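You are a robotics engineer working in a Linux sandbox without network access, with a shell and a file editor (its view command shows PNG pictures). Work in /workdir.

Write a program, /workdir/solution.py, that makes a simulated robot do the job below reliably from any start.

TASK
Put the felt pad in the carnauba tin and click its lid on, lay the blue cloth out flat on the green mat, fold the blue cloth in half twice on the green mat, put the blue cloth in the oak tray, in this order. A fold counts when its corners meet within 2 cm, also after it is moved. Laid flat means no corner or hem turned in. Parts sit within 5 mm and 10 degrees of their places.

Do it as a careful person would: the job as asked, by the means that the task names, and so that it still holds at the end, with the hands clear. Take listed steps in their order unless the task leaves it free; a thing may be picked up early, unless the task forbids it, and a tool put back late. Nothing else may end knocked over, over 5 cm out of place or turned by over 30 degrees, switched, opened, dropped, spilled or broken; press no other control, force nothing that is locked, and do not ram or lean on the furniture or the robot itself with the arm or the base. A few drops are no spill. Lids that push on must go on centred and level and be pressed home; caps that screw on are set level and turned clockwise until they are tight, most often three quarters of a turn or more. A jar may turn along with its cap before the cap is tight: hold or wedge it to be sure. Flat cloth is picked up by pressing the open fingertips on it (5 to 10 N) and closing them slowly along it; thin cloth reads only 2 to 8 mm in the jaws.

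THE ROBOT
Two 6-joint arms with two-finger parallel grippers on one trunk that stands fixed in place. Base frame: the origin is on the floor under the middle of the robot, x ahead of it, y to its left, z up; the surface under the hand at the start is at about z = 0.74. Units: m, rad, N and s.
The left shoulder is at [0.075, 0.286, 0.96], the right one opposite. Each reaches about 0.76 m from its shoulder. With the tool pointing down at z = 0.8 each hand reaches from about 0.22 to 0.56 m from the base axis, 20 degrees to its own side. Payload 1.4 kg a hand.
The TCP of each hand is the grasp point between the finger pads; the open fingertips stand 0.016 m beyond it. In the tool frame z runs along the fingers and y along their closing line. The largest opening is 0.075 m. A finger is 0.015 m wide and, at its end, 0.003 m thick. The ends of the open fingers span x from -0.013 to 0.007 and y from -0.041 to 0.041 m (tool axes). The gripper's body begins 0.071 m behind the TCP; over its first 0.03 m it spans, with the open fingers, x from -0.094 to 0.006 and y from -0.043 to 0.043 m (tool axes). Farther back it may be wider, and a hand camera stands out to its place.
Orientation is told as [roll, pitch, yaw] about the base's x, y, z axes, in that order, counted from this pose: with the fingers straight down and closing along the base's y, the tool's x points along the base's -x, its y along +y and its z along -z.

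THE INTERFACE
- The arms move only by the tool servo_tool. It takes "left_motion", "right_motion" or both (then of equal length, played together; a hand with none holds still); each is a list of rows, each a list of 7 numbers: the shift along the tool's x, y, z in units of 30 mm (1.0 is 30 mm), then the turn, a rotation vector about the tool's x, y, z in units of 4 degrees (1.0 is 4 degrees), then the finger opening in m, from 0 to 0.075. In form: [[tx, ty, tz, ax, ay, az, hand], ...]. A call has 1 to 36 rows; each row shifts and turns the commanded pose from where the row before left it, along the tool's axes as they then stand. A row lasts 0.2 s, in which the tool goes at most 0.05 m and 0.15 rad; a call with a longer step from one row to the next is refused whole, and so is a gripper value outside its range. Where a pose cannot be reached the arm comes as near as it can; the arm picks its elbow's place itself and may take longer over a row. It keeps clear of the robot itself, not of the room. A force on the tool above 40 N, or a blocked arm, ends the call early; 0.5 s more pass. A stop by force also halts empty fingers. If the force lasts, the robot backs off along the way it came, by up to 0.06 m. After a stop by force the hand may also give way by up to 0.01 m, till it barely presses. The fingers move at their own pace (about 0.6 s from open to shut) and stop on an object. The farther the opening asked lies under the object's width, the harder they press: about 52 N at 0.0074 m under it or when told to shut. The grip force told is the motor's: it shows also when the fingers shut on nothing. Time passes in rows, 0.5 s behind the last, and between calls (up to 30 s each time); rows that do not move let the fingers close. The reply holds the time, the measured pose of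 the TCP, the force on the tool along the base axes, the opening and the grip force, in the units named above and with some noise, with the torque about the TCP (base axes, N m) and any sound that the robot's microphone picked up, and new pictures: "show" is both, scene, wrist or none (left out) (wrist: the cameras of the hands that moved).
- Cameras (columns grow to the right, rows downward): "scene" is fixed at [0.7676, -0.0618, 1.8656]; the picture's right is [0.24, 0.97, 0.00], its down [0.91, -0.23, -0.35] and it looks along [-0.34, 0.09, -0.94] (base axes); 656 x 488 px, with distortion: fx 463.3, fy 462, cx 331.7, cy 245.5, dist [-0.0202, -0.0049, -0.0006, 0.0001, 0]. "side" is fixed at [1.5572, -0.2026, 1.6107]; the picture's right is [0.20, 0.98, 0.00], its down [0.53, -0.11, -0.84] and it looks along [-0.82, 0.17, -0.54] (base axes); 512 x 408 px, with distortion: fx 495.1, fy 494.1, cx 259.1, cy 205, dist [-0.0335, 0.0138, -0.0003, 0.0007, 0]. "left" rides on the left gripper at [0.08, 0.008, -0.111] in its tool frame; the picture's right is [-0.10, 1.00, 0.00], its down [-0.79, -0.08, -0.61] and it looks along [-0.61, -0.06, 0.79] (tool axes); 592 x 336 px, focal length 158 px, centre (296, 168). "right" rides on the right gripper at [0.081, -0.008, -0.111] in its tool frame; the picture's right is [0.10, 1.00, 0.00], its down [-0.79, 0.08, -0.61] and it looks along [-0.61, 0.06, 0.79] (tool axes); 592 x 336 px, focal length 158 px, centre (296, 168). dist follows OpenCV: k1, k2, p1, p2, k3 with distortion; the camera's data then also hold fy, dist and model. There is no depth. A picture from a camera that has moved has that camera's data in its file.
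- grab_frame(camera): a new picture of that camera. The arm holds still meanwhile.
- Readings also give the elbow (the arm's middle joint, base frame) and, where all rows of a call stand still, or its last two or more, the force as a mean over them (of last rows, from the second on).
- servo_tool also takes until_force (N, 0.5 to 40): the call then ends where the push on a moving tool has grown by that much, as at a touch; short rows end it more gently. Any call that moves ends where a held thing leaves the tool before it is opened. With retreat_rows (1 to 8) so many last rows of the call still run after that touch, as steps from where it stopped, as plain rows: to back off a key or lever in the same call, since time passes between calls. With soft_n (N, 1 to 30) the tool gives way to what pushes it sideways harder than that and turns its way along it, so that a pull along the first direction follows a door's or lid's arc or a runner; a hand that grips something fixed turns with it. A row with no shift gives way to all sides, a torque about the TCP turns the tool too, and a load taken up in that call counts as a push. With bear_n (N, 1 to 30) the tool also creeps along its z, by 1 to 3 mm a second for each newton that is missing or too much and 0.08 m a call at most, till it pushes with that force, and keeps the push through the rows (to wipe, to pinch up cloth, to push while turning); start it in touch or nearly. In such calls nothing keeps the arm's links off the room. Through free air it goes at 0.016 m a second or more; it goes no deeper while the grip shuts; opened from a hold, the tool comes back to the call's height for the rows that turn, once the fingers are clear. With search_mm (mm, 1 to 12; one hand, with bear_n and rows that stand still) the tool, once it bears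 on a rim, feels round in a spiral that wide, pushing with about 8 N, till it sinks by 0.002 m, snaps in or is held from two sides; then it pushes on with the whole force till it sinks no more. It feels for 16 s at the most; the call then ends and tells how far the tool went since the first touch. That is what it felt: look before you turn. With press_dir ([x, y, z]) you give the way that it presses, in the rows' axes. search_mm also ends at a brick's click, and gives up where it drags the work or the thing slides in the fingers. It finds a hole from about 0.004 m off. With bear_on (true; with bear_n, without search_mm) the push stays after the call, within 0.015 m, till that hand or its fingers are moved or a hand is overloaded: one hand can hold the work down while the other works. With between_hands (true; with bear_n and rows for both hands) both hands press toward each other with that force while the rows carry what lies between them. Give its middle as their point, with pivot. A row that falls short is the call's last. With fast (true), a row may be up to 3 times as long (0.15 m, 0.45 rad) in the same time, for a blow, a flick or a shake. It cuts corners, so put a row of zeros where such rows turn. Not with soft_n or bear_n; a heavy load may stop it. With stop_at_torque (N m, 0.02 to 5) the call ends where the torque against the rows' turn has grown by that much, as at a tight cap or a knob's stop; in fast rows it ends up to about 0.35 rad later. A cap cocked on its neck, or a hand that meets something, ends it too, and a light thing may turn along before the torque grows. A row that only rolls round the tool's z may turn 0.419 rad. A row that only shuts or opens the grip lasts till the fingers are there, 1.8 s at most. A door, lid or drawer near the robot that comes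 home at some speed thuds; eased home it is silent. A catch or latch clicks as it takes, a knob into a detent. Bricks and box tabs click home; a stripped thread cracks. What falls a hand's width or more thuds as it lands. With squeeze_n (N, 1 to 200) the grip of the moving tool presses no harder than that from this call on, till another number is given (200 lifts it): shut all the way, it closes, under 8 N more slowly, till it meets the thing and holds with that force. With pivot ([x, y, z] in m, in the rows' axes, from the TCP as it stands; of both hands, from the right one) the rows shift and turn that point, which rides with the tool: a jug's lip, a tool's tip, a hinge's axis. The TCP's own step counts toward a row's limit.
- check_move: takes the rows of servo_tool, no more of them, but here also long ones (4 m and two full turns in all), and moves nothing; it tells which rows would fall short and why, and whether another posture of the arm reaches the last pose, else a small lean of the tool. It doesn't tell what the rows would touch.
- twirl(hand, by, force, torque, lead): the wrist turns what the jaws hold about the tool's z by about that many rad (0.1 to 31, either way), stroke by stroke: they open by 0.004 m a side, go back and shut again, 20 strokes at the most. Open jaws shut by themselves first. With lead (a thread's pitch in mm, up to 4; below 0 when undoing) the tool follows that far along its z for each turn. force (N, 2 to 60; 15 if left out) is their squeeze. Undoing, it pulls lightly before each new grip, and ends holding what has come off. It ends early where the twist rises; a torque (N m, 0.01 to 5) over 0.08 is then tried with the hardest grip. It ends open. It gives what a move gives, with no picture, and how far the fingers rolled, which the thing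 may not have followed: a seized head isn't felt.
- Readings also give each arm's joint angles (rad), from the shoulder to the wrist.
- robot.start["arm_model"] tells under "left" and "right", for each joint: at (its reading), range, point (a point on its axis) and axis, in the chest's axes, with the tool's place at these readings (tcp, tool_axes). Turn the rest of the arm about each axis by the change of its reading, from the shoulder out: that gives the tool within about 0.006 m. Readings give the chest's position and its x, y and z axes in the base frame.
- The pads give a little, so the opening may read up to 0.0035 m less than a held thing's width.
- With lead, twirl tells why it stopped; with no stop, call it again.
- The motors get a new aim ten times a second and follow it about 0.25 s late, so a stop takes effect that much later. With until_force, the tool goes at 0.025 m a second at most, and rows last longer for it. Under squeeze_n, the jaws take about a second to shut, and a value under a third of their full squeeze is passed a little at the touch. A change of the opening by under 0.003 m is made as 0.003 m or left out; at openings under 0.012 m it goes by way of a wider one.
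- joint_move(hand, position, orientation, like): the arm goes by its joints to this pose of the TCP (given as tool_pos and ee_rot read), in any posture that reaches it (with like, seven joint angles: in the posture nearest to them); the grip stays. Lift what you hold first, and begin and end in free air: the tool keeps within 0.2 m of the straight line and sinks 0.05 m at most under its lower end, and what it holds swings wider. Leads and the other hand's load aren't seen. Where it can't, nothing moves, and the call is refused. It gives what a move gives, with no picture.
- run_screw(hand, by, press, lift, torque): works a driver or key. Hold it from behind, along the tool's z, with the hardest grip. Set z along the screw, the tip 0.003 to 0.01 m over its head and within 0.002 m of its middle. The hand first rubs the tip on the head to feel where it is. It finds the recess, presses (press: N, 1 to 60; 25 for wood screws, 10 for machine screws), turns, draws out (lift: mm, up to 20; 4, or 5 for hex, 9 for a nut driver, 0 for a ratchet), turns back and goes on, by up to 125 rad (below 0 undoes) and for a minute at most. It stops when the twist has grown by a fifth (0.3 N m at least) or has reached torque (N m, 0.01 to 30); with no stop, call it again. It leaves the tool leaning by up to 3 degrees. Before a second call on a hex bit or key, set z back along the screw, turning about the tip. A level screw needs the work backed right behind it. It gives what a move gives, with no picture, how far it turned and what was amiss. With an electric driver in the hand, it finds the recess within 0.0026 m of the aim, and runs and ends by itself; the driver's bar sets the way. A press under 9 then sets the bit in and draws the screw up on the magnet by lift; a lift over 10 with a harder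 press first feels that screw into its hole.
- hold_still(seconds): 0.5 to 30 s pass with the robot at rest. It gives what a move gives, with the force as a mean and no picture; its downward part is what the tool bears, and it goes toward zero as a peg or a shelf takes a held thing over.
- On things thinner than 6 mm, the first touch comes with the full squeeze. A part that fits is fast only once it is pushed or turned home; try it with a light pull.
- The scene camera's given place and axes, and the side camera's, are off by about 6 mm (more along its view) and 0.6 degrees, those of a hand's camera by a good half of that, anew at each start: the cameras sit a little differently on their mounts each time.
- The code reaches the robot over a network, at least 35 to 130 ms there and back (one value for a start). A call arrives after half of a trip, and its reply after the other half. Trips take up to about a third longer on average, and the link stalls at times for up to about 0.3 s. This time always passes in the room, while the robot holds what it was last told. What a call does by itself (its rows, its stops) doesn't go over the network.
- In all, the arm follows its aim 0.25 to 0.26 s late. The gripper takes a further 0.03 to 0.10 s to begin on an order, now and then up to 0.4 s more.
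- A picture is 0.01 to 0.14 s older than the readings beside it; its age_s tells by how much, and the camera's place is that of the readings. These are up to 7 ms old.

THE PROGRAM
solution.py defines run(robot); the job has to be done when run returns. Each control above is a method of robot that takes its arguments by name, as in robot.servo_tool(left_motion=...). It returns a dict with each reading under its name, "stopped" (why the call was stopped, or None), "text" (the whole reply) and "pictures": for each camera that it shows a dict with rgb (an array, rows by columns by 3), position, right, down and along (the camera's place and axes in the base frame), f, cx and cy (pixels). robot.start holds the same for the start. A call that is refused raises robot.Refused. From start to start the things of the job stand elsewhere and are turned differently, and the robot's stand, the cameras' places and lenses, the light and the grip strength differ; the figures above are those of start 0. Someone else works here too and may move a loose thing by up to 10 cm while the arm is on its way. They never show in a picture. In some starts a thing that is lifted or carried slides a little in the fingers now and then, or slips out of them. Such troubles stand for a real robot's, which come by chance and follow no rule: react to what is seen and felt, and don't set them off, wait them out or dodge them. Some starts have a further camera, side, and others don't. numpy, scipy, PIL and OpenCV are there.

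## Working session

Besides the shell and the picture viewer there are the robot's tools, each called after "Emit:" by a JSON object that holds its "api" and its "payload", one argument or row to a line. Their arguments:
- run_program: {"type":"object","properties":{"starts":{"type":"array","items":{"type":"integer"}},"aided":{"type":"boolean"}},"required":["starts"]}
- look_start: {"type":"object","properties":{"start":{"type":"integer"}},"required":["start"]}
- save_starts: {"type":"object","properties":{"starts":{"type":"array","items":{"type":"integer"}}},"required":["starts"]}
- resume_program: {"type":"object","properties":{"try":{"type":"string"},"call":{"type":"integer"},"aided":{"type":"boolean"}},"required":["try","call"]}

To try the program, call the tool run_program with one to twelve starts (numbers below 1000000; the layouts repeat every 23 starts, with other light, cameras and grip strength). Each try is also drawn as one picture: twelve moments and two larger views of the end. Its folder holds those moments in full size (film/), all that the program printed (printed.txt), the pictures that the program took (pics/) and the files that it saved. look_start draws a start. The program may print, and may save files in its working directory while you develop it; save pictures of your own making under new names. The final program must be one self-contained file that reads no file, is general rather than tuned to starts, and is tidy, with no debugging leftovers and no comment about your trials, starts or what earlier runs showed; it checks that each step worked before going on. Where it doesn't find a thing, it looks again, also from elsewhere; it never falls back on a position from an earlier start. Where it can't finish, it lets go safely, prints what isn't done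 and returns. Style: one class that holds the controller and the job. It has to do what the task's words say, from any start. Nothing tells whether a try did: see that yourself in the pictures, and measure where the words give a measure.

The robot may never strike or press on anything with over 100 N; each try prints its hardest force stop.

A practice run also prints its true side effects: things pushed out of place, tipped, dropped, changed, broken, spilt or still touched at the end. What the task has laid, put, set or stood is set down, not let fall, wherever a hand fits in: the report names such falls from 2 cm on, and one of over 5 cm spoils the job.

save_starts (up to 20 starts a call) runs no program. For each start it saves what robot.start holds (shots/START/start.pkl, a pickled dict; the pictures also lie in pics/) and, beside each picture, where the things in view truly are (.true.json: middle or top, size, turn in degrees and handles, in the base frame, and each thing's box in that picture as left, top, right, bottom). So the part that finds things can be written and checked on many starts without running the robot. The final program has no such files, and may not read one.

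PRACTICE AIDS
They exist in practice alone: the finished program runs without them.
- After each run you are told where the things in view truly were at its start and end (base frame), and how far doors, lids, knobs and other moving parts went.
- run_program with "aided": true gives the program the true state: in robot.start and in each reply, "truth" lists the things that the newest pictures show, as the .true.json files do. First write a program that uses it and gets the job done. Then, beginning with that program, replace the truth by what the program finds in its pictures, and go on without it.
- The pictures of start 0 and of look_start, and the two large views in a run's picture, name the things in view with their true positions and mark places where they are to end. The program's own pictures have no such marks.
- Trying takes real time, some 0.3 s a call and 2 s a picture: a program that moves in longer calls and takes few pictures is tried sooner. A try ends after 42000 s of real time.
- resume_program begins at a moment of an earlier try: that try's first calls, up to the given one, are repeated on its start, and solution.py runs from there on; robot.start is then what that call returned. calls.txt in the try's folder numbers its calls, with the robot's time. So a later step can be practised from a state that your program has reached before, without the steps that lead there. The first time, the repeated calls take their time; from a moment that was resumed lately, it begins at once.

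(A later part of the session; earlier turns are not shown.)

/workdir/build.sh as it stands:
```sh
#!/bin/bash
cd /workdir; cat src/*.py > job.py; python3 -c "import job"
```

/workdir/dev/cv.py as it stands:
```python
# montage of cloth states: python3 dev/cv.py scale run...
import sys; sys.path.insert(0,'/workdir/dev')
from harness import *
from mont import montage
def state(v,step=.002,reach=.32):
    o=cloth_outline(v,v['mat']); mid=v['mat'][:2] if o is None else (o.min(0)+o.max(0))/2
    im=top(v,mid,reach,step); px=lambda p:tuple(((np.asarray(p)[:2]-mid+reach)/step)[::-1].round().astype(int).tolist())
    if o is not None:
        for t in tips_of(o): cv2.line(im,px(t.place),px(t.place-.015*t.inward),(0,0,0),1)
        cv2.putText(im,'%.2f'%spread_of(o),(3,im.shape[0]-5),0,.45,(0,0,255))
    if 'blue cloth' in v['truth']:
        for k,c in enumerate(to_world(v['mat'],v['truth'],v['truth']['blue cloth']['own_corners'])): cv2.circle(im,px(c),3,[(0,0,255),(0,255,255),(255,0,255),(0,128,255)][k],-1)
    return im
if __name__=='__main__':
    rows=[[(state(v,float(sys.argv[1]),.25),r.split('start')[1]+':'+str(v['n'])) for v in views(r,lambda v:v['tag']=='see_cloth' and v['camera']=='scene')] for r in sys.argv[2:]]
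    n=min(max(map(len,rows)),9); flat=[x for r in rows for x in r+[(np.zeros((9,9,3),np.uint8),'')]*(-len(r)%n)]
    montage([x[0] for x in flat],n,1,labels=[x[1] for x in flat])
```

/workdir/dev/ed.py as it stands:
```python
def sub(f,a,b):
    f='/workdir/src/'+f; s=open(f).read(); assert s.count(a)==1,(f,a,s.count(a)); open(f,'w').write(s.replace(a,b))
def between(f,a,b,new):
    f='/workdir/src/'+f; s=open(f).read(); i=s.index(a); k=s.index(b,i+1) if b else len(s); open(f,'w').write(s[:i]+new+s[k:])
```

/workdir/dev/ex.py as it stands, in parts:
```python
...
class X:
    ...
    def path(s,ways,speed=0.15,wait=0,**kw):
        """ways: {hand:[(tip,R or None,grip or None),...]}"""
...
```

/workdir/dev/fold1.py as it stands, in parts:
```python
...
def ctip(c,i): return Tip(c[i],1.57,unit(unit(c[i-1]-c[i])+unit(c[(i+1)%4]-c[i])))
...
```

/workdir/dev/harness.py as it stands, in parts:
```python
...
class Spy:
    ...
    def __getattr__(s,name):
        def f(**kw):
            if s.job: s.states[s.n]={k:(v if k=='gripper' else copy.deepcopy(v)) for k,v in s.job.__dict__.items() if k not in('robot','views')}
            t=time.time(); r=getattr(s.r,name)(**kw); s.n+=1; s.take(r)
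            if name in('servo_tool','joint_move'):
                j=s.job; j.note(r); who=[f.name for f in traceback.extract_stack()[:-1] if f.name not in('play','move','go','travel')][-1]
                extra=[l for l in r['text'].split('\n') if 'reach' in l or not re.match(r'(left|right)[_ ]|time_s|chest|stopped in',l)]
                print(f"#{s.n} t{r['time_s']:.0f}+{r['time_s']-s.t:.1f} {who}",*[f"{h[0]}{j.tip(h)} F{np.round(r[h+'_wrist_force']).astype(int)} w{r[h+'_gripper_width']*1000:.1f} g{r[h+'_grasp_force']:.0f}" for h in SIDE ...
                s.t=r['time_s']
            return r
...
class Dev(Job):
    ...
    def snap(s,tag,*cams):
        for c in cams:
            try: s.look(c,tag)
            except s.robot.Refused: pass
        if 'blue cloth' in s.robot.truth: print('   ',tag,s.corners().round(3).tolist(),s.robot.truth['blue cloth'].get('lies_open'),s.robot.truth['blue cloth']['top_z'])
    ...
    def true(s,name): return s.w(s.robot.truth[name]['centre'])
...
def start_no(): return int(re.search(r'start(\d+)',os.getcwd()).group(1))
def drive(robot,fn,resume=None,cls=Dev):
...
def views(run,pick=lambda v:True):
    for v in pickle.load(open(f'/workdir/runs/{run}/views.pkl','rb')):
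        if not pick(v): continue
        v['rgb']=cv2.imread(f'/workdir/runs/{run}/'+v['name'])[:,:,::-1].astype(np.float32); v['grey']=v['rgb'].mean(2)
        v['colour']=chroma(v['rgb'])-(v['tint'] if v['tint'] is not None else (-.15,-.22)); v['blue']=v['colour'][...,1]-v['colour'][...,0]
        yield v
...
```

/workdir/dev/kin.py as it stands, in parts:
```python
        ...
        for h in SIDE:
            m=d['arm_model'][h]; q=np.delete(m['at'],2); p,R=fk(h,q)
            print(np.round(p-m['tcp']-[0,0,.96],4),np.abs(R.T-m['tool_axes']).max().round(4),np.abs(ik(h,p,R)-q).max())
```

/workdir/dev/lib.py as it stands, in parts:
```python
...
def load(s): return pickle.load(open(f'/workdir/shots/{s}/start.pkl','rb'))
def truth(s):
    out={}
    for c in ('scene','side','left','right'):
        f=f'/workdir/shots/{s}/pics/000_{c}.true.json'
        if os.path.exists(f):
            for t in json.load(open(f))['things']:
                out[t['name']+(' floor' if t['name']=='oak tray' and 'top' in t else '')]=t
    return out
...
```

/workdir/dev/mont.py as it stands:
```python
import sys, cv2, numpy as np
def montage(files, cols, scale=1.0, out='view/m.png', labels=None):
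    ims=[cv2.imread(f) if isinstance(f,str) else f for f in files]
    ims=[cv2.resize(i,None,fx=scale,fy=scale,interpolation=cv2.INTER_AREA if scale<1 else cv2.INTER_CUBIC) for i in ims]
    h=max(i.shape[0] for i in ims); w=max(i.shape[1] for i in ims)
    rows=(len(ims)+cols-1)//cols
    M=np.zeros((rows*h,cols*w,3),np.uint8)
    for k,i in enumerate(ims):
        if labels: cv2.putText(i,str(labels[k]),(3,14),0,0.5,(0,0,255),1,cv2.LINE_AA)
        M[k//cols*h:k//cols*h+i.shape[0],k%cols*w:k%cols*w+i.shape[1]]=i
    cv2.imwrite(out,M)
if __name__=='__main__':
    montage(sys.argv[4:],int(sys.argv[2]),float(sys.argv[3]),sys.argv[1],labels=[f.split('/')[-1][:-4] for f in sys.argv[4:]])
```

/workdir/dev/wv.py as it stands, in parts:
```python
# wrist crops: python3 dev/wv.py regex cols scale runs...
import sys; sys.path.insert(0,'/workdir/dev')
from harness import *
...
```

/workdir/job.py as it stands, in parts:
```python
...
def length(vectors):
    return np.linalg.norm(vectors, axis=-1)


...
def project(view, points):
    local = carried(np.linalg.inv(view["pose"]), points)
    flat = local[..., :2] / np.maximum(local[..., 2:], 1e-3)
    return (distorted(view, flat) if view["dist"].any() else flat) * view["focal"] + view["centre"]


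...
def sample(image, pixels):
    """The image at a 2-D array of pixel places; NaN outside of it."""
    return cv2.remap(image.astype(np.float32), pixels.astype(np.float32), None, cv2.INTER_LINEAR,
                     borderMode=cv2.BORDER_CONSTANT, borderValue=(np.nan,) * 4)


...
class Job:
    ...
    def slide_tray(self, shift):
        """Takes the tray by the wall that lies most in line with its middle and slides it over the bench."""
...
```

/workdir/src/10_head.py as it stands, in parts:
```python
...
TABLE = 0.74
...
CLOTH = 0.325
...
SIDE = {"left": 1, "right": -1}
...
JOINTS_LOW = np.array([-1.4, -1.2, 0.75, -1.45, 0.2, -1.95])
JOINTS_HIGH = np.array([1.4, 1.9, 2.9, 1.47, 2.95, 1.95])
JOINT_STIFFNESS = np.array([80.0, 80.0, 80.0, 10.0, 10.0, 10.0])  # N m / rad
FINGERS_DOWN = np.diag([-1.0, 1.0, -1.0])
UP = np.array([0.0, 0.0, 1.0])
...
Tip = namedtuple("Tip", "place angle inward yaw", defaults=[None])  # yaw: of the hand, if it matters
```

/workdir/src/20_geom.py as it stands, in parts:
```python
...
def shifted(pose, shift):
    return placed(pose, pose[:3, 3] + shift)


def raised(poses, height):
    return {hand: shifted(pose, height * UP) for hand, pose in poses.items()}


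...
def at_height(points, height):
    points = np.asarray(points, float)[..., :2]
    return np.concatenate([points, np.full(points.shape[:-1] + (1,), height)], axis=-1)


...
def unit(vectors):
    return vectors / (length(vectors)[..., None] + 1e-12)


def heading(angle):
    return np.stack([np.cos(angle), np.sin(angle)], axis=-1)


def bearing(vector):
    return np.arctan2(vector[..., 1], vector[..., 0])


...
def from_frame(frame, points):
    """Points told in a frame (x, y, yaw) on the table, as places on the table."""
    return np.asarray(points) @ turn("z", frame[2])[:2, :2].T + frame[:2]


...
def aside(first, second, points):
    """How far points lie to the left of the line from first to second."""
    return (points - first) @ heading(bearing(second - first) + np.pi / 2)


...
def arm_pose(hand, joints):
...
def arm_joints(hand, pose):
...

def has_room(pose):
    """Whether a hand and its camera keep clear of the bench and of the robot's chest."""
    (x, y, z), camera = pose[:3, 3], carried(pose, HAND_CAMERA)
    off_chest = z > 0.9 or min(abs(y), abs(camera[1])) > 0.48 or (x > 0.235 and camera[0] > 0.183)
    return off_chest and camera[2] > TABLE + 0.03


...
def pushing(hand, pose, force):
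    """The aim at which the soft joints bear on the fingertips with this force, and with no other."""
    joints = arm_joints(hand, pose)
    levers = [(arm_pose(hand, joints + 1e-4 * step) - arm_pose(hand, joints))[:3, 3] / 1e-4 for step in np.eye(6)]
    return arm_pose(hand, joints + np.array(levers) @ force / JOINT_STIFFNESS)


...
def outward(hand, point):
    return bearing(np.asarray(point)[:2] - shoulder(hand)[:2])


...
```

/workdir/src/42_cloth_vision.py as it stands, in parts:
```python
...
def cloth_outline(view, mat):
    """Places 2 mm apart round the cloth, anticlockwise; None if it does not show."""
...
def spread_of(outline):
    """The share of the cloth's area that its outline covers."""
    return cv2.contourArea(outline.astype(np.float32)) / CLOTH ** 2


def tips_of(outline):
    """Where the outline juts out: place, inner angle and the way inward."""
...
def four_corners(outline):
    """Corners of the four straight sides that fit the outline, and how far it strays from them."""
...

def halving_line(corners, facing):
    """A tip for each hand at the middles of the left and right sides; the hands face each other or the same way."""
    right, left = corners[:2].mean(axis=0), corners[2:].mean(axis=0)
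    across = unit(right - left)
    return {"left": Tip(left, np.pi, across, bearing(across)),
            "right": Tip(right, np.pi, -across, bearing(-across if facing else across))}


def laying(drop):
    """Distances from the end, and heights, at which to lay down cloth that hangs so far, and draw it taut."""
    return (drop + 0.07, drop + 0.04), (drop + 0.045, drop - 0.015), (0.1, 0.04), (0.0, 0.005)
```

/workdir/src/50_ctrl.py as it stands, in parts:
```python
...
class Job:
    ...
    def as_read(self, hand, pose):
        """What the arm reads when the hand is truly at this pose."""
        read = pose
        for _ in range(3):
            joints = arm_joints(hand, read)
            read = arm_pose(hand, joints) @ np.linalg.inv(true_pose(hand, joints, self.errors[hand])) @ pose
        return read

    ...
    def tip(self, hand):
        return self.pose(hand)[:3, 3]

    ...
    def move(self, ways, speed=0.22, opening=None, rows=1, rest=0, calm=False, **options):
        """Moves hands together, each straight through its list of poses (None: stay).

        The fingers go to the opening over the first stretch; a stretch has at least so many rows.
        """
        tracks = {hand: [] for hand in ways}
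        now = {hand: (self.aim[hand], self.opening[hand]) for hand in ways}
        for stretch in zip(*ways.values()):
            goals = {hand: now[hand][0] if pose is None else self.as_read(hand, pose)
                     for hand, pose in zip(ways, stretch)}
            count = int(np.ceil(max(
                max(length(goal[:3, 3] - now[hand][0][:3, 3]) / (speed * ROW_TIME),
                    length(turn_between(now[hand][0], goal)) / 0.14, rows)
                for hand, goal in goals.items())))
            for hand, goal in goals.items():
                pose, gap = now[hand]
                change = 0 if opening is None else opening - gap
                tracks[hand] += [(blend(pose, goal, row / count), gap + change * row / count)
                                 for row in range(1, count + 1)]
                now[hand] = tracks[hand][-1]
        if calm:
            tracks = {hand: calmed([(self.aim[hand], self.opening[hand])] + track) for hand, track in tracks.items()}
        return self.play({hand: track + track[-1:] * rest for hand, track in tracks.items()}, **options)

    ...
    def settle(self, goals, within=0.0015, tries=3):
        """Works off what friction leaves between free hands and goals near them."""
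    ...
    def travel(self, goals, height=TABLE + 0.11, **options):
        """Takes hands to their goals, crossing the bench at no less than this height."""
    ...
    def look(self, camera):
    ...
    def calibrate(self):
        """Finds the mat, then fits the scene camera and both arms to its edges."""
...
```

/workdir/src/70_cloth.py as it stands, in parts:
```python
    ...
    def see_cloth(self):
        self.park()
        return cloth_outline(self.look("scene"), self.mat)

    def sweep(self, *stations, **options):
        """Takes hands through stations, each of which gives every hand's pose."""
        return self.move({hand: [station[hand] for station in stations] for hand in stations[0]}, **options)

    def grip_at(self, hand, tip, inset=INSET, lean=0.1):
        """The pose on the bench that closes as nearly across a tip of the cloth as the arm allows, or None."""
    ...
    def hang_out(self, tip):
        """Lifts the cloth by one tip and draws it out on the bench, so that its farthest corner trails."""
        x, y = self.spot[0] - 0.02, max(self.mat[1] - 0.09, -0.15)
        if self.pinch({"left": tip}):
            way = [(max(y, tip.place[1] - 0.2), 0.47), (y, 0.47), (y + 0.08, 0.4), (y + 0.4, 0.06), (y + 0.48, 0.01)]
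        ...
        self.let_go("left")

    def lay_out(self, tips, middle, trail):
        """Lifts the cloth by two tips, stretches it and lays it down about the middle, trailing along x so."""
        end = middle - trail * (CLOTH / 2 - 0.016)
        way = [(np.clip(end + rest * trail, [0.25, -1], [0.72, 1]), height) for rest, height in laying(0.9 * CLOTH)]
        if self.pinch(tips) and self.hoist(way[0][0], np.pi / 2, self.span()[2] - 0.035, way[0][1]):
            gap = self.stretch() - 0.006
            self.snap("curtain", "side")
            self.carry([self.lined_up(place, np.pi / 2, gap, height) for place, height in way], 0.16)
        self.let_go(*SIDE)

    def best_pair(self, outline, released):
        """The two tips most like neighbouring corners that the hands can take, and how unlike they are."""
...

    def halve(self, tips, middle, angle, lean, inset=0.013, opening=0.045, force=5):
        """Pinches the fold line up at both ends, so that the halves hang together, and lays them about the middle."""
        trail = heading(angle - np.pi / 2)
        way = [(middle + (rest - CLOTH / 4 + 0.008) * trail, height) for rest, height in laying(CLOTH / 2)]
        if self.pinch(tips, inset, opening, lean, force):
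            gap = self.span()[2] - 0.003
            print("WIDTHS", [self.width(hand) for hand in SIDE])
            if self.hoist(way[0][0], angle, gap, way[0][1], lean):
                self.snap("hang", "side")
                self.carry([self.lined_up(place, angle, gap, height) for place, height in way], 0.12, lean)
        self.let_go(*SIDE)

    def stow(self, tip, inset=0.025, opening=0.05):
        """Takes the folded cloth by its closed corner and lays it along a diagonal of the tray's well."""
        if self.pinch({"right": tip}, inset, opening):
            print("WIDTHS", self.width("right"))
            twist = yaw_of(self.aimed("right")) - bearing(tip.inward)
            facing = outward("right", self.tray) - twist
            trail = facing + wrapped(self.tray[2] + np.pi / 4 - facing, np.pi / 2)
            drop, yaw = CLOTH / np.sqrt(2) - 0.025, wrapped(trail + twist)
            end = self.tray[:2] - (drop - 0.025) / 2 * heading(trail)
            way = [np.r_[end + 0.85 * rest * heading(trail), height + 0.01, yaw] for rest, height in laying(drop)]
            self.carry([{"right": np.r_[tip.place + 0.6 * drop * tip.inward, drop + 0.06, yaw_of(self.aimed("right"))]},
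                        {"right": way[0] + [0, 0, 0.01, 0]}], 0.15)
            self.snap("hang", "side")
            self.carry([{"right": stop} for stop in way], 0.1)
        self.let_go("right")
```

View /workdir/view/m.png

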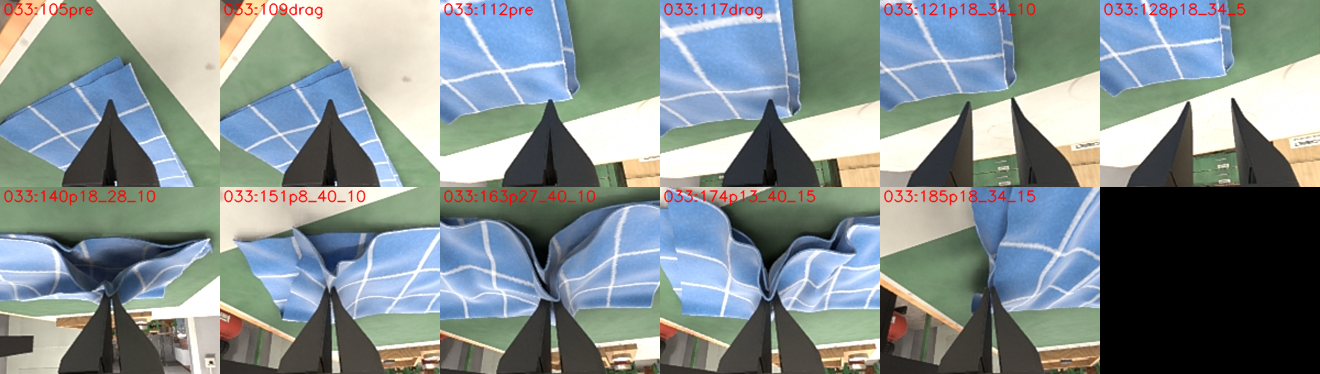

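```bash
cd /workdir && grep -E "reach" runs/033_start7/log.txt | cut -c1-330 | head -3; python3 - <<'E'
import sys; sys.path.insert(0,'dev')
from harness import *
from mont import montage
from cv import state
L=[]
for r,n in (('017_start7',86),('017_start0',97),('017_start12',142),('017_start2',166)):
    v=[v for v in views(r,lambda v:v['camera']=='scene' and v['n']<=n+1)][-1]; t=v['truth']['blue cloth']; c=np.array(t['own_corners']); D=np.sort(length(c[:,None]-c)[np.triu_indices(4,1)])
    print(r,v['n'],t['lies_open'],t['top_z'],c[:,2],D); L.append(state(v,.0013,.19))
montage(L,4,1)
E
```

```text
#115 t220+1.0 drag l[0.633 0.043 0.747] F[-1  0  1] w0.0 g46  left hand out of reach, approached as far as the arm can: row 2 (row 2: the arm is stretched; short by 0.006 m and 0.035 rad)
#118 t222+1.5 pinch l[0.628 0.045 0.765] F[1 1 0] w17.2 g0  left hand out of reach, approached as far as the arm can: row 1 (row 1: the arm is stretched; short by 0.013 m and 0.0 rad)
#125 t228+0.8 pinch l[0.627 0.044 0.797] F[1 0 1] w33.9 g0  left hand out of reach, approached as far as the arm can: row 1 (row 1: the arm is stretched; short by 0.022 m and 0.0 rad)
017_start7 86 0.95 0.753 [0.743 0.741 0.746 0.741] [0.304 0.31  0.321 0.326 0.436 0.455]
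017_start0 97 0.94 0.755 [0.745 0.741 0.744 0.75 ] [0.307 0.317 0.318 0.327 0.447 0.45 ]
017_start12 142 0.96 0.755 [0.743 0.741 0.747 0.745] [0.305 0.306 0.319 0.322 0.44  0.445]
017_start2 166 0.95 0.755 [0.755 0.748 0.741 0.741] [0.303 0.318 0.32  0.32  0.439 0.452]
```

View /workdir/view/m.png

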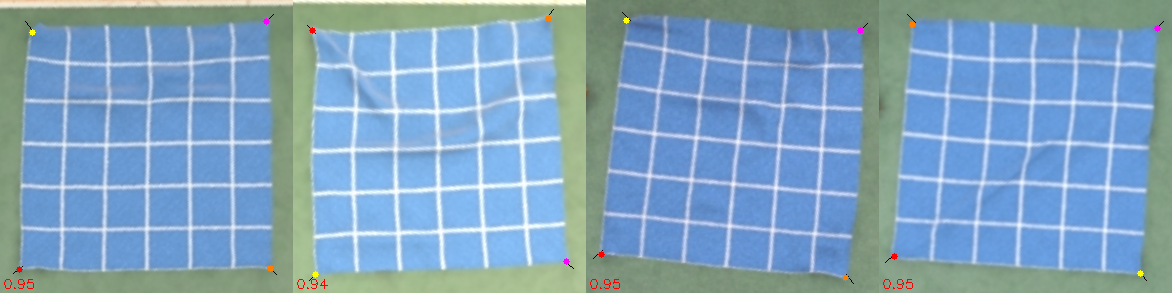

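```bash
cd /workdir && python3 - <<'E'
import pickle
s=pickle.load(open('shots/7/start.pkl','rb')); m=s['arm_model']['left']; J=m['joints'] if 'joints' in m else m
print([j['range'] for j in J] if isinstance(J,list) else m.keys())
import sys; sys.path.insert(0,'dev')
from ed import *
sub('20_geom.py','def has_room(pose):','''def within_limits(hand, pose):
    return arm_pose(hand, np.clip(arm_joints(hand, pose), JOINTS_LOW - JOINTS_SPARE, JOINTS_HIGH + JOINTS_SPARE))


def has_room(pose):''')
sub('10_head.py','JOINT_STIFFNESS =','JOINTS_SPARE = np.array([0.1, 0.1, 0.2, 0.08, 0.1, 0.1])\nJOINT_STIFFNESS =')
sub('50_ctrl.py','else self.as_read(hand, pose)\n','else within_limits(hand, self.as_read(hand, pose))\n')
between('42_cloth_vision.py','def halving_line','def laying','''def corner_tip(corners, index):
    ways = unit(corners[[index - 1, (index + 1) % 4]] - corners[index])
    return Tip(corners[index], np.pi / 2, unit(ways.sum(axis=0)))


def side_middle(view, first, second):
    """The middle of a side of the cloth: at the woven stripe next to halfway, where one shows."""
    middle, along = (first + second) / 2, unit(second - first)
    steps, depths = np.arange(-0.024, 0.0241, 0.001), np.linspace(0.008, 0.03, 12)
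    places = middle + steps[:, None, None] * along + depths[:, None] * heading(bearing(along) + np.pi / 2)
    light = sample(view["rgb"][..., 0], project(view, at_height(places, TABLE + 0.004))).mean(axis=1)
    light = ndimage.gaussian_filter1d(light, 2)
    return middle + steps[light.argmax()] * along * (light.max() > 1.15 * np.median(light))


def halving_line(view, corners, facing):
    """A tip for each hand at the middles of the left and right sides; the hands face each other or the same way."""
    right, left = side_middle(view, *corners[:2]), side_middle(view, *corners[2:])
    across = unit(right - left)
    return {"left": Tip(left, np.pi, across, bearing(across)),
            "right": Tip(right, np.pi, -across, bearing(-across if facing else across))}


def misshape(outline, size):
    """How far an outline is from a rectangle of this size along x and y."""
    corners, stray = four_corners(outline)
    sides = length(np.roll(corners, -1, axis=0) - corners)
    return max(stray, abs(sides - np.tile(size, 2)).max() / 2)


''')
sub('70_cloth.py','''        return cloth_outline(self.look("scene"), self.mat)
''','''        self.scene = self.look("scene")
        return cloth_outline(self.scene, self.mat)
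''')
sub('70_cloth.py','''            self.snap("curtain", "side")
''','')
sub('70_cloth.py','    def halve(','''    def smooth(self, corners):
        """Presses on the two near corners and strokes them outward."""
        tips = {"left": corner_tip(corners, 3), "right": corner_tip(corners, 0)}
        grips = {hand: self.grip_at(hand, tip) for hand, tip in tips.items()}
        if all(pose is not None for pose in grips.values()) and self.travel(raised(grips, 0.02), opening=0.0):
            self.settle(raised(grips, 0.02), within=0.003, tries=1)
            out = {hand: at_height(-tip.inward, 0) for hand, tip in tips.items()}
            self.sweep(grips, {hand: pushing(hand, pose, -4 * UP) for hand, pose in grips.items()},
                       {hand: pushing(hand, shifted(pose, 0.015 * out[hand]), 2 * out[hand] - 4 * UP)
                        for hand, pose in grips.items()}, rows=3)
            self.sweep(raised({hand: self.pose(hand) for hand in SIDE}, 0.04))

    def flatten(self):
        """Lays the cloth out again and again, by the best corners that show, until it lies flat on the mat."""
        outline, released, tries = self.see_cloth(), [], 0
        for attempt in range(16):
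            pair, flaws = self.best_pair(outline, released)
            if flaws > 0.2 or tries == 5 or (attempt == 0 and spread_of(outline) < 0.55):
                tips = [tip for tip in tips_of(outline) if self.grip_at("left", tip) is not None]
                self.hang_out(max(tips, key=lambda tip: length(tip.place - outline.mean(axis=0))))
                outline, released, tries = self.see_cloth(), [], 0
                continue
            side = np.sign(aside(pair["left"].place, pair["right"].place, outline).mean())
            last = side > 0 and flaws < 0.1 and spread_of(outline) > 0.55
            print("LAY", round(flaws, 3), side, last)
            self.lay_out(pair, self.spot if last else np.array([0.42, max(0, self.mat[1] + 0.08)]), np.array([side, 0]))
            released, tries = [self.tip(hand)[:2] for hand in SIDE], tries + 1
            outline = self.see_cloth()
            if last and misshape(outline, (CLOTH, CLOTH)) < 0.016:
                self.smooth(four_corners(outline)[0])
                outline = self.see_cloth()
                if misshape(outline, (CLOTH, CLOTH)) < 0.009:
                    return outline
            elif misshape(outline, (CLOTH, CLOTH)) < 0.016:
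                released = []
        raise RuntimeError("the cloth would not lie flat")

    def halve(''')
E
./build.sh; cat >> dev/fold1.py <<'E'
def tray(j):
    w=j.w(j.robot.truth['oak tray floor']['top']); j.tray=np.r_[w[:2],bearing(j.true('oak tray')-w)]; return j.tray
def prep(j):
    j.calibrate(); j.spot=np.clip([.44,0],j.mat[:2]-.035,j.mat[:2]+.03)
    need=from_frame(tray(j),[[-.114,-.114],[.198,-.114],[.198,.114],[-.114,.114]])[:,1].max()-(j.spot[1]-CLOTH/2-.04)
    if need>.01: j.slide_tray(np.array([0,-need]))
    j.flatten(); tray(j); return 'flat %.2f #%d t%d '%(j.robot.truth['blue cloth']['lies_open'],j.robot.n,j.robot.t)
def rep(j,tag):
    o=j.see_cloth(); c,st=four_corners(o); t=j.corners(); D=np.sort(length(t[:,None]-t)[np.triu_indices(4,1)])*1000
    print('REP',tag,'#',j.robot.n,'sides',(length(c-np.roll(c,1,0))*1000).round(),'stray %.0f'%(st*1000),((t-at_height(t.mean(0),TABLE))*1000).round().astype(int).tolist())
    return c,f'{tag} {D[0]:.0f}/{D[1]:.0f} ' if tag=='f1' else f'{tag} {D[-1]:.0f} '
E
cat > solution.py <<'E'
import sys; sys.path.insert(0,'/workdir/dev')
from fold1 import *
P=[(.015,.034,10),(.015,.044,10)][start_no()%2]; Q=[(.02,.034,10),(.02,.044,10)][start_no()%2]
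def exp(j):
    p=prep(j); print(p); c,_=four_corners(cloth_outline(j.scene,j.mat))
    j.halve(halving_line(j.scene,c,False),np.array([j.spot[0],min(j.mat[1]+.095,.04)]),np.radians(166),.1,*P); c,a=rep(j,'f1')
    j.halve(halving_line(j.scene,c,True),np.array([max(.39,j.mat[0]-.11),j.spot[1]+.04]),np.pi/2,.45,*Q); c,b=rep(j,'f2')
    j.stow(ctip(c,2),.028,.06); c,d=rep(j,'tray')
    return p+a+b+d
def run(robot): drive(robot,exp)
E
sed -i 's/if self.pinch({"right": tip}, inset, opening):/if self.pinch({"right": tip}, inset, opening, force=10):/' src/70_cloth.py; ./build.sh
```

```text
dict_keys(['at', 'range', 'point', 'axis', 'slides', 'tcp', 'tool_axes'])
```

```bash
cd /workdir && python3 - <<'E'
import pickle
s=pickle.load(open('shots/7/start.pkl','rb')); print(s['arm_model']['left']['range'])
import sys; sys.path.insert(0,'dev')
from harness import *
for r,n in (('017_start7',86),('017_start0',97),('017_start12',142),('017_start2',166),('031_start7',100),('032_start0',110)):
    v=[v for v in views(r,lambda v:v['camera']=='scene' and v['n']<=n+1)][-1]; o=cloth_outline(v,v['mat']); c,st=four_corners(o); t=halving_line(v,c,False)
    print(r,'%.4f'%misshape(o,(CLOTH,CLOTH)),t['right'].place-c[:2].mean(0),t['left'].place-c[2:].mean(0))
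E
sed -i "s/if k not in('robot','views')/if k not in('robot','views','scene')/g" dev/harness.py; grep -c "'scene')" dev/harness.py
```

```text
[[-2.58309, 3.01942], [-1.53589, 2.05949], [0.0, 0.0], [0.03491, 3.05433], [-1.53589, 1.53589], [0.03491, 3.10669], [-2.05949, 2.05949]]
017_start7 0.0061 [-0.007  0.   ] [-0.004 -0.   ]
017_start0 0.0087 [-0.006  0.   ] [-0.004 -0.   ]
017_start12 0.0068 [-0.007  0.001] [-0.005  0.   ]
017_start2 0.0072 [-0.005  0.   ] [-0.005  0.   ]
031_start7 0.0827 [ 0. -0.] [ 0.002 -0.   ]
032_start0 0.0853 [-0.001  0.   ] [-0.007  0.002]
2
```

```bash
cd /workdir && sed -i 's/JOINTS_SPARE = np.array(\[0.1, 0.1, 0.2, 0.08, 0.1, 0.1\])/JOINTS_SPARE = np.array([0.1, 0.1, 0.15, 0.06, 0.1, 0.1])/' src/10_head.py && ./build.sh
```

```text
(no output)
```

Emit:
{"api": "run_program", "payload": {
  "starts": [1,3,5,6,8,9,14,15,16,20],
  "aided": true
}}

```text
start 1: the program ran to its end; ended at 392 s after 175 calls; force stops 0; side effects: none; picture: runs/034_start1/film.png
truly, at the start (base frame, m): felt pad middle [0.47, -0.484, 0.757], turned -41.0 degrees; carnauba tin lid middle [0.431, -0.628, 0.765], turned -131.0 degrees; blue cloth middle [0.507, 0.168, 0.761], its own corners [[0.46, 0.208, 0.741], [0.419, 0.128, 0.759], [0.609, 0.141, 0.741], [0.541, 0.289, 0.741]], 24% lying open; green mat top [0.52, -0.13, 0.74], turned -90.0 degrees; oak tray top [0.499, -0.48, 0.748], turned -41.0 degrees; carnauba wax tin middle [0.359, -0.566, 0.769], turned -41.0 degrees; oak tray middle [0.472, -0.512, 0.756], turned -41.0 degrees
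truly, at the end (base frame, m): felt pad middle [0.51, -0.474, 0.757], turned -43.0 degrees; carnauba tin lid middle [0.431, -0.628, 0.765], turned -131.0 degrees; blue cloth middle [0.494, -0.485, 0.76], its own corners [[0.605, -0.47, 0.75], [0.596, -0.469, 0.774], [0.578, -0.482, 0.749], [0.6, -0.474, 0.75]], 20% lying open; green mat top [0.52, -0.13, 0.74], turned -90.0 degrees; oak tray top [0.499, -0.48, 0.748], turned -41.0 degrees; carnauba wax tin middle [0.359, -0.566, 0.769], turned -41.0 degrees; oak tray middle [0.472, -0.512, 0.756], turned -41.0 degrees
flat 0.98 #135 t292 f1 4/26 f2 31 tray 33  real 1248 cpu 7

start 3: the program ran to its end; ended at 211 s after 115 calls; force stops 0; side effects: none; picture: runs/034_start3/film.png
truly, at the start (base frame, m): felt pad middle [0.401, -0.523, 0.757], turned -14.0 degrees; carnauba tin lid middle [0.433, -0.668, 0.765], turned -104.0 degrees; blue cloth middle [0.461, 0.138, 0.758], its own corners [[0.41, 0.177, 0.741], [0.369, 0.083, 0.746], [0.565, 0.102, 0.741], [0.507, 0.263, 0.741]], 27% lying open; green mat top [0.42, -0.18, 0.74], turned -90.0 degrees; oak tray top [0.426, -0.506, 0.748], turned -14.0 degrees; carnauba wax tin middle [0.34, -0.646, 0.769], turned -14.0 degrees; oak tray middle [0.416, -0.547, 0.756], turned -14.0 degrees
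truly, at the end (base frame, m): felt pad middle [0.401, -0.523, 0.757], turned -14.0 degrees; carnauba tin lid middle [0.433, -0.668, 0.765], turned -104.0 degrees; blue cloth middle [0.443, -0.086, 0.743], its own corners [[0.298, 0.024, 0.741], [0.616, -0.042, 0.741], [0.618, -0.055, 0.746], [0.314, 0.014, 0.754]], 50% lying open; green mat top [0.42, -0.18, 0.74], turned -90.0 degrees; oak tray top [0.426, -0.506, 0.748], turned -14.0 degrees; oak tray middle [0.416, -0.547, 0.756], turned -14.0 degrees
flat 0.97 #80 t161 f1 14/23 f2 330 tray 330  real 556 cpu 5

start 5: the program ran to its end; ended at 334 s after 165 calls; force stops 0; side effects: none; picture: runs/034_start5/film.png
truly, at the start (base frame, m): felt pad middle [0.456, -0.479, 0.757], turned -21.0 degrees; carnauba tin lid middle [0.469, -0.628, 0.765], turned -111.0 degrees; blue cloth middle [0.556, 0.204, 0.76], its own corners [[0.527, 0.264, 0.741], [0.475, 0.183, 0.753], [0.625, 0.195, 0.741], [0.6, 0.32, 0.741]], 22% lying open; green mat top [0.52, -0.13, 0.74], turned -90.0 degrees; oak tray top [0.483, -0.466, 0.748], turned -21.0 degrees; carnauba wax tin middle [0.38, -0.594, 0.769], turned -21.0 degrees; oak tray middle [0.468, -0.505, 0.756], turned -21.0 degrees
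truly, at the end (base frame, m): felt pad middle [0.456, -0.479, 0.757], turned -21.0 degrees; carnauba tin lid middle [0.469, -0.628, 0.765], turned -111.0 degrees; blue cloth middle [0.42, -0.069, 0.746], its own corners [[0.499, 0.019, 0.741], [0.489, 0.0, 0.741], [0.527, -0.036, 0.741], [0.508, -0.005, 0.745]], 28% lying open; green mat top [0.52, -0.13, 0.74], turned -90.0 degrees; oak tray top [0.483, -0.466, 0.748], turned -21.0 degrees; carnauba wax tin middle [0.38, -0.594, 0.769], turned -21.0 degrees; oak tray middle [0.468, -0.505, 0.756], turned -21.0 degrees
flat 0.99 #117 t232 f1 10/18 f2 66 tray 62  real 910 cpu 8

start 6: the program ran to its end; ended at 588 s after 276 calls; force stops 0; side effects: none; picture: runs/034_start6/film.png
truly, at the start (base frame, m): felt pad middle [0.442, -0.314, 0.757], turned 86.0 degrees; carnauba tin lid middle [0.579, -0.257, 0.765], turned -4.0 degrees; blue cloth middle [0.55, 0.362, 0.76], its own corners [[0.511, 0.409, 0.741], [0.453, 0.322, 0.748], [0.643, 0.351, 0.741], [0.58, 0.49, 0.741]], 23% lying open; green mat top [0.47, 0.02, 0.74], turned -90.0 degrees; oak tray top [0.421, -0.293, 0.748], turned 86.0 degrees; oak tray middle [0.463, -0.295, 0.756], turned 86.0 degrees; carnauba wax tin middle [0.574, -0.352, 0.769], turned 86.0 degrees
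truly, at the end (base frame, m): felt pad middle [0.441, -0.344, 0.757], turned 91.0 degrees; carnauba tin lid middle [0.575, -0.285, 0.765], turned -2.0 degrees; blue cloth middle [0.383, -0.348, 0.77], its own corners [[0.507, -0.25, 0.749], [0.486, -0.267, 0.749], [0.417, -0.348, 0.765], [0.433, -0.396, 0.749]], 27% lying open; green mat top [0.47, 0.02, 0.74], turned -90.0 degrees; oak tray top [0.417, -0.325, 0.748], turned 88.0 degrees; oak tray middle [0.459, -0.327, 0.756], turned 88.0 degrees
flat 0.99 #235 t492 f1 6/15 f2 129 tray 164  real 1754 cpu 11

start 8: the program ran to its end; ended at 366 s after 165 calls; force stops 0; side effects: none; picture: runs/034_start8/film.png
truly, at the start (base frame, m): felt pad middle [0.447, -0.412, 0.757], turned -5.0 degrees; carnauba tin lid middle [0.499, -0.552, 0.765], turned -95.0 degrees; blue cloth middle [0.511, 0.252, 0.758], its own corners [[0.465, 0.295, 0.741], [0.431, 0.206, 0.763], [0.603, 0.267, 0.741], [0.583, 0.37, 0.741]], 25% lying open; green mat top [0.47, -0.03, 0.74], turned -90.0 degrees; oak tray top [0.469, -0.392, 0.748], turned -5.0 degrees; carnauba wax tin middle [0.405, -0.543, 0.769], turned -5.0 degrees; oak tray middle [0.465, -0.434, 0.756], turned -5.0 degrees
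truly, at the end (base frame, m): felt pad middle [0.448, -0.415, 0.757], turned -8.0 degrees; carnauba tin lid middle [0.499, -0.552, 0.765], turned -95.0 degrees; blue cloth middle [0.451, -0.346, 0.769], its own corners [[0.463, -0.24, 0.746], [0.413, -0.263, 0.761], [0.531, -0.503, 0.759], [0.529, -0.485, 0.751]], 31% lying open; green mat top [0.47, -0.03, 0.74], turned -90.0 degrees; oak tray top [0.469, -0.392, 0.748], turned -5.0 degrees; carnauba wax tin middle [0.405, -0.543, 0.769], turned -5.0 degrees; oak tray middle [0.465, -0.434, 0.756], turned -5.0 degrees
flat 0.97 #125 t266 f1 10/13 f2 151 tray 272  real 1100 cpu 7

start 9: the program ran to its end; ended at 321 s after 160 calls; force stops 0; side effects: none; picture: runs/034_start9/film.png
truly, at the start (base frame, m): felt pad middle [0.369, -0.44, 0.757], turned 124.0 degrees; carnauba tin lid middle [0.442, -0.311, 0.765], turned 34.0 degrees; blue cloth middle [0.417, 0.241, 0.757], its own corners [[0.367, 0.282, 0.741], [0.336, 0.194, 0.741], [0.512, 0.245, 0.741], [0.515, 0.334, 0.741]], 27% lying open; green mat top [0.42, -0.13, 0.74], turned -90.0 degrees; oak tray top [0.339, -0.436, 0.748], turned 124.0 degrees; oak tray middle [0.374, -0.412, 0.756], turned 124.0 degrees; carnauba wax tin middle [0.496, -0.389, 0.769], turned 124.0 degrees
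truly, at the end (base frame, m): felt pad middle [0.383, -0.505, 0.757], turned 117.0 degrees; carnauba tin lid middle [0.44, -0.37, 0.765], turned 36.0 degrees; blue cloth middle [0.286, -0.406, 0.764], its own corners [[0.283, -0.397, 0.754], [0.446, -0.505, 0.76], [0.288, -0.378, 0.758], [0.319, -0.333, 0.741]], 30% lying open; green mat top [0.42, -0.13, 0.74], turned -90.0 degrees; oak tray top [0.34, -0.498, 0.748], turned 126.0 degrees; oak tray middle [0.374, -0.473, 0.756], turned 126.0 degrees; carnauba wax tin middle [0.496, -0.445, 0.769], turned 127.0 degrees
flat 0.98 #117 t221 f1 12/32 f2 64 tray 215  real 1066 cpu 6

start 14: the program ran to its end; ended at 372 s after 180 calls; force stops 0; side effects: none; picture: runs/034_start14/film.png
truly, at the start (base frame, m): felt pad middle [0.479, -0.42, 0.757], turned 168.0 degrees; carnauba tin lid middle [0.444, -0.275, 0.765], turned 78.0 degrees; blue cloth middle [0.562, 0.357, 0.758], its own corners [[0.541, 0.427, 0.741], [0.474, 0.355, 0.743], [0.642, 0.36, 0.741], [0.65, 0.439, 0.741]], 23% lying open; green mat top [0.52, 0.02, 0.74], turned -90.0 degrees; oak tray top [0.455, -0.437, 0.748], turned 168.0 degrees; oak tray middle [0.464, -0.396, 0.756], turned 168.0 degrees; carnauba wax tin middle [0.537, -0.296, 0.769], turned 168.0 degrees
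truly, at the end (base frame, m): felt pad middle [0.517, -0.463, 0.757], turned 151.0 degrees; carnauba tin lid middle [0.444, -0.275, 0.765], turned 78.0 degrees; blue cloth middle [0.447, -0.446, 0.763], its own corners [[0.511, -0.543, 0.774], [0.506, -0.53, 0.759], [0.512, -0.532, 0.762], [0.51, -0.495, 0.75]], 22% lying open; green mat top [0.52, 0.02, 0.74], turned -90.0 degrees; oak tray top [0.455, -0.437, 0.748], turned 168.0 degrees; oak tray middle [0.464, -0.396, 0.756], turned 168.0 degrees
flat 0.97 #136 t280 f1 6/9 f2 23 tray 54  real 1167 cpu 8

start 15: the program ran to its end; ended at 655 s after 312 calls; force stops 0; side effects: none; picture: runs/034_start15/film.png
truly, at the start (base frame, m): felt pad middle [0.542, -0.405, 0.757], turned 150.0 degrees; carnauba tin lid middle [0.552, -0.257, 0.765], turned 60.0 degrees; blue cloth middle [0.541, 0.337, 0.76], its own corners [[0.52, 0.39, 0.741], [0.455, 0.349, 0.757], [0.607, 0.346, 0.743], [0.605, 0.453, 0.741]], 22% lying open; green mat top [0.52, -0.03, 0.74], turned -90.0 degrees; oak tray top [0.514, -0.415, 0.748], turned 150.0 degrees; oak tray middle [0.535, -0.378, 0.756], turned 150.0 degrees
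truly, at the end (base frame, m): felt pad middle [0.542, -0.411, 0.757], turned 151.0 degrees; carnauba tin lid middle [0.55, -0.262, 0.765], turned 61.0 degrees; blue cloth middle [0.475, -0.007, 0.743], its own corners [[0.628, -0.172, 0.744], [0.584, 0.099, 0.741], [0.318, 0.152, 0.756], [0.31, -0.15, 0.747]], 90% lying open; green mat top [0.52, -0.03, 0.74], turned -90.0 degrees; oak tray top [0.514, -0.421, 0.748], turned 151.0 degrees
EXC RuntimeError('the cloth would not lie flat') real 2017 cpu 14

start 16: the program ran to its end; ended at 144 s after 72 calls; force stops 0; side effects: polishing cloth on the floor; picture: runs/034_start16/film.png
truly, at the start (base frame, m): felt pad middle [0.563, -0.334, 0.757], turned -63.0 degrees; carnauba tin lid middle [0.472, -0.453, 0.765], turned -153.0 degrees; blue cloth middle [0.628, 0.244, 0.757], its own corners [[0.571, 0.268, 0.741], [0.553, 0.182, 0.758], [0.742, 0.267, 0.741], [0.665, 0.367, 0.741]], 27% lying open; green mat top [0.57, -0.13, 0.74], turned -90.0 degrees; oak tray top [0.591, -0.342, 0.748], turned -63.0 degrees; carnauba wax tin middle [0.43, -0.368, 0.769], turned -63.0 degrees; oak tray middle [0.554, -0.361, 0.756], turned -63.0 degrees
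truly, at the end (base frame, m): felt pad middle [0.565, -0.44, 0.757], turned -62.0 degrees; carnauba tin lid middle [0.476, -0.559, 0.765], turned -153.0 degrees; blue cloth middle [0.386, 0.096, 0.019], its own corners [[0.455, 0.035, 0.002], [0.403, 0.228, 0.001], [0.308, 0.037, 0.002], [0.339, 0.212, 0.007]], 22% lying open; green mat top [0.57, -0.13, 0.74], turned -90.0 degrees; oak tray top [0.594, -0.447, 0.748], turned -62.0 degrees; carnauba wax tin middle [0.433, -0.475, 0.769], turned -62.0 degrees; oak tray middle [0.557, -0.467, 0.756], turned -62.0 degrees
EXC AttributeError("'NoneType' object has no attribute 'astype'") real 367 cpu 6

start 20: the program ran to its end; ended at 347 s after 168 calls; force stops 0; side effects: none; picture: runs/034_start20/film.png
truly, at the start (base frame, m): felt pad middle [0.476, -0.414, 0.757], turned -8.0 degrees; carnauba tin lid middle [0.521, -0.556, 0.765], turned -98.0 degrees; blue cloth middle [0.5, 0.167, 0.758], its own corners [[0.441, 0.196, 0.741], [0.417, 0.104, 0.746], [0.614, 0.184, 0.741], [0.529, 0.294, 0.741]], 28% lying open; green mat top [0.52, -0.18, 0.74], turned -90.0 degrees; oak tray top [0.499, -0.395, 0.748], turned -8.0 degrees; carnauba wax tin middle [0.427, -0.542, 0.769], turned -8.0 degrees; oak tray middle [0.493, -0.437, 0.756], turned -8.0 degrees
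truly, at the end (base frame, m): felt pad middle [0.482, -0.534, 0.757], turned -76.0 degrees; carnauba tin lid middle [0.523, -0.637, 0.765], turned -98.0 degrees; blue cloth middle [0.524, -0.468, 0.762], its own corners [[0.581, -0.568, 0.759], [0.571, -0.556, 0.754], [0.565, -0.551, 0.749], [0.572, -0.564, 0.763]], 19% lying open; green mat top [0.52, -0.18, 0.74], turned -90.0 degrees; oak tray top [0.5, -0.476, 0.748], turned -8.0 degrees; carnauba wax tin middle [0.429, -0.624, 0.769], turned -8.0 degrees; oak tray middle [0.494, -0.518, 0.756], turned -8.0 degrees
flat 0.98 #127 t253 f1 6/11 f2 17 tray 25  real 1089 cpu 7
```

```bash
cd /workdir && for s in 1 3 5 6 8 9 14 20; do echo "== $s: $(grep -E 'WIDTHS' runs/034_start$s/log.txt | cut -c8- | tr '\n' ' ')"; python3 - $s <<'E'
import sys,re
L=open(f'runs/034_start{sys.argv[1]}/log.txt').read().split('\n')
print('  hangz',[[round((p[2]-.74)*1000) for p in eval(re.search(r'\[\[.*\]\]',l).group(0))] for l in L if l.startswith('    hang')])
for l in L:
    if l.startswith('REP f'): print('  ',l[4:])
E
done; grep -hE "reach|meet" runs/034_*/log.txt | cut -c1-260 | head; cat > dev/fv2.py <<'E'
# last n scene states + hang views per run: python3 dev/fv2.py n cols runs...
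import sys; sys.path.insert(0,'/workdir/dev')
from harness import *
from mont import montage
from cv import state
F=[]
for r in sys.argv[3:]:
    V=list(views(r,lambda v:v['camera']=='scene'))[-int(sys.argv[1]):]
    F+=[(state(v,.0023,.185),r.split('start')[1]+':'+str(v['n'])) for v in V]
montage([x[0] for x in F],int(sys.argv[2]),1,labels=[x[1] for x in F])
E
python3 dev/fv2.py 4 8 034_start{1,5,6,8,9,14,20,3}
```

```text
== 1: [0.0026, 0.0026] [0.0038, 0.0038] 0.0048 
  hangz [[59, 64, 48, 45], [48, 63, 53, 51], [272, 290, 260, 264]]
   f1 # 149 sides [161. 327. 160. 326.] stray 6 [[162, -32, 2], [150, -51, 17], [-155, 43, 2], [-157, 40, 1]]
   f2 # 162 sides [159. 162. 162. 162.] stray 3 [[7, 9, 1], [10, -1, 10], [-12, -15, 1], [-5, 8, 3]]
== 3: [0.0024, 0.0026] 
  hangz [[45, 54, 80, 58]]
   f1 # 95 sides [177. 230. 167. 361.] stray 325 [[-163, 39, 1], [154, -28, 1], [156, -41, 6], [-147, 29, 14]]
   f2 # 105 sides [231. 191. 164. 389.] stray 39 [[-163, 39, 1], [154, -28, 1], [156, -41, 6], [-147, 29, 14]]
== 5: [0.0025, 0.0025] [0.0031, 0.0034] 
  hangz [[70, 50, 64, 58], [70, 54, 32, 63]]
   f1 # 130 sides [159. 324. 161. 336.] stray 9 [[165, -33, 5], [-153, 38, 5], [-167, 27, 1], [155, -32, 3]]
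   f2 # 144 sides [145. 145. 206. 211.] stray 34 [[-8, 27, 1], [-17, 5, 1], [21, -32, 1], [4, 1, 4]]
== 6: [0.002, 0.002] [0.0015, 0.0024] 0.0037 
  hangz [[69, 55, 53, 54], [61, 63, 1, 1], [259, 263, 22, 20]]
   f1 # 249 sides [159. 325. 162. 327.] stray 5 [[157, -34, 16], [-155, 37, 1], [-161, 36, 1], [158, -39, 2]]
   f2 # 262 sides [157. 187. 229. 155.] stray 22 [[8, 67, 5], [-4, 52, 5], [-20, -56, 2], [15, -62, 1]]
== 8: [0.002, 0.002] [0.002, 0.002] 0.0039 
  hangz [[50, 64, 73, 54], [1, 1, 54, 50], [6, 16, 268, 260]]
   f1 # 138 sides [158. 325. 157. 325.] stray 3 [[-161, 33, 1], [157, -33, 3], [158, -37, 15], [-154, 37, 7]]
   f2 # 151 sides [184. 205. 219. 133.] stray 30 [[-8, -36, 1], [34, -78, 4], [-11, 66, 12], [-15, 49, 4]]
== 9: [0.0028, 0.002] [0.0025, 0.0031] 0.0028 
  hangz [[64, 66, 74, 52], [9, 54, 57, 8], [15, 294, 21, 1]]
   f1 # 133 sides [166. 304. 140. 345.] stray 39 [[164, -30, 1], [154, -25, 6], [-163, 16, 23], [-156, 38, 1]]
   f2 # 146 sides [155. 143. 186. 160.] stray 15 [[10, -23, 2], [16, 24, 1], [-36, 21, 1], [10, -22, 1]]
== 14: [0.0022, 0.0022] [0.0022, 0.003] 0.0056 
  hangz [[80, 67, 49, 58], [55, 47, 46, 54], [280, 259, 266, 249]]
   f1 # 150 sides [162. 325. 158. 324.] stray 4 [[159, -35, 7], [159, -36, 1], [-160, 31, 13], [-157, 39, 10]]
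   f2 # 164 sides [158. 162. 161. 160.] stray 5 [[5, 4, 8], [6, -7, 5], [2, 1, 3], [-14, 3, 1]]
== 20: [0.0022, 0.0022] [0.0031, 0.0017] 0.005 
  hangz [[66, 48, 49, 72], [44, 46, 49, 60], [280, 259, 254, 282]]
   f1 # 141 sides [159. 329. 159. 329.] stray 5 [[164, -36, 4], [-157, 32, 2], [-161, 37, 3], [154, -33, 2]]
   f2 # 155 sides [157. 164. 166. 163.] stray 6 [[7, 2, 1], [1, -2, 1], [-9, 6, 1], [2, -6, 5]]
#161 t335+1.4 sweep l[0.346 0.096 0.75 ] F[ 0  0 -1] w38.1 g0 r[ 0.335 -0.016  0.749] F[0 0 0] w37.7 g0  left hand out of reach, approached as far as the arm can: row 1 (row 1: the arm can't take that pose from this posture; short by 0.0 m and 0.052 rad)
#92 t193+1.3 park l[ 0.281 -0.115  0.806] F[ 0  0 -1] w56.4 g0 r[ 0.553 -0.185  0.813] F[2 0 0] w56.6 g0  left hand out of reach, approached as far as the arm can: row 1 (row 1: the arm would meet the other arm; short by 0.009 m and 0.0 rad)
#96 t196+1.5 pinch l[ 0.282 -0.115  0.809] F[0 0 0] w44.4 g0 r[ 0.554 -0.185  0.819] F[-1  1  0] w43.7 g0  left hand out of reach, approached as far as the arm can: row 1 (row 1: the arm would meet the other arm; short by 0.011 m and 0.0 rad)
#100 t200+0.8 sweep l[ 0.282 -0.115  0.809] F[1 1 0] w38.4 g0 r[ 0.554 -0.185  0.819] F[-1  0  0] w37.7 g0  left hand out of reach, approached as far as the arm can: row 1 (row 1: the arm would meet the other arm; short by 0.012 m and 0.0 rad) right hand out o
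#103 t202+1.3 park l[ 0.282 -0.115  0.809] F[0 0 0] w74.4 g0 r[ 0.554 -0.185  0.819] F[0 0 0] w74.6 g0  left hand out of reach, approached as far as the arm can: row 1 (row 1: the arm would meet the other arm; short by 0.042 m and 0.0 rad) right hand out of re
#106 t205+1.3 pinch r[ 0.554 -0.185  0.819] F[ 0 -1  0] w59.8 g0  right hand out of reach, approached as far as the arm can: row 2 (row 2: the arm would meet the other arm; short by 0.021 m and 0.14 rad)
#109 t207+0.8 sweep r[ 0.554 -0.185  0.819] F[-2 -1  0] w37.7 g0  right hand out of reach, approached as far as the arm can: row 1 (row 1: the arm would meet the other arm; short by 0.019 m and 0.087 rad)
#111 t209+1.3 park l[ 0.282 -0.115  0.809] F[0 1 0] w74.4 g0 r[ 0.554 -0.185  0.819] F[1 1 0] w74.6 g0  left hand out of reach, approached as far as the arm can: row 1 (row 1: the arm would meet the other arm; short by 0.042 m and 0.0 rad) right hand out of re
#130 t254+1.0 park l[ 0.28  -0.073  0.841] F[0 0 0] w75.0 g0 r[ 0.524 -0.151  0.809] F[-5 -1 -1] w74.8 g0  left hand out of reach, approached as far as the arm can: row 2 (row 2: the arm would meet the other arm; short by 0.006 m and 0.0 rad)
```

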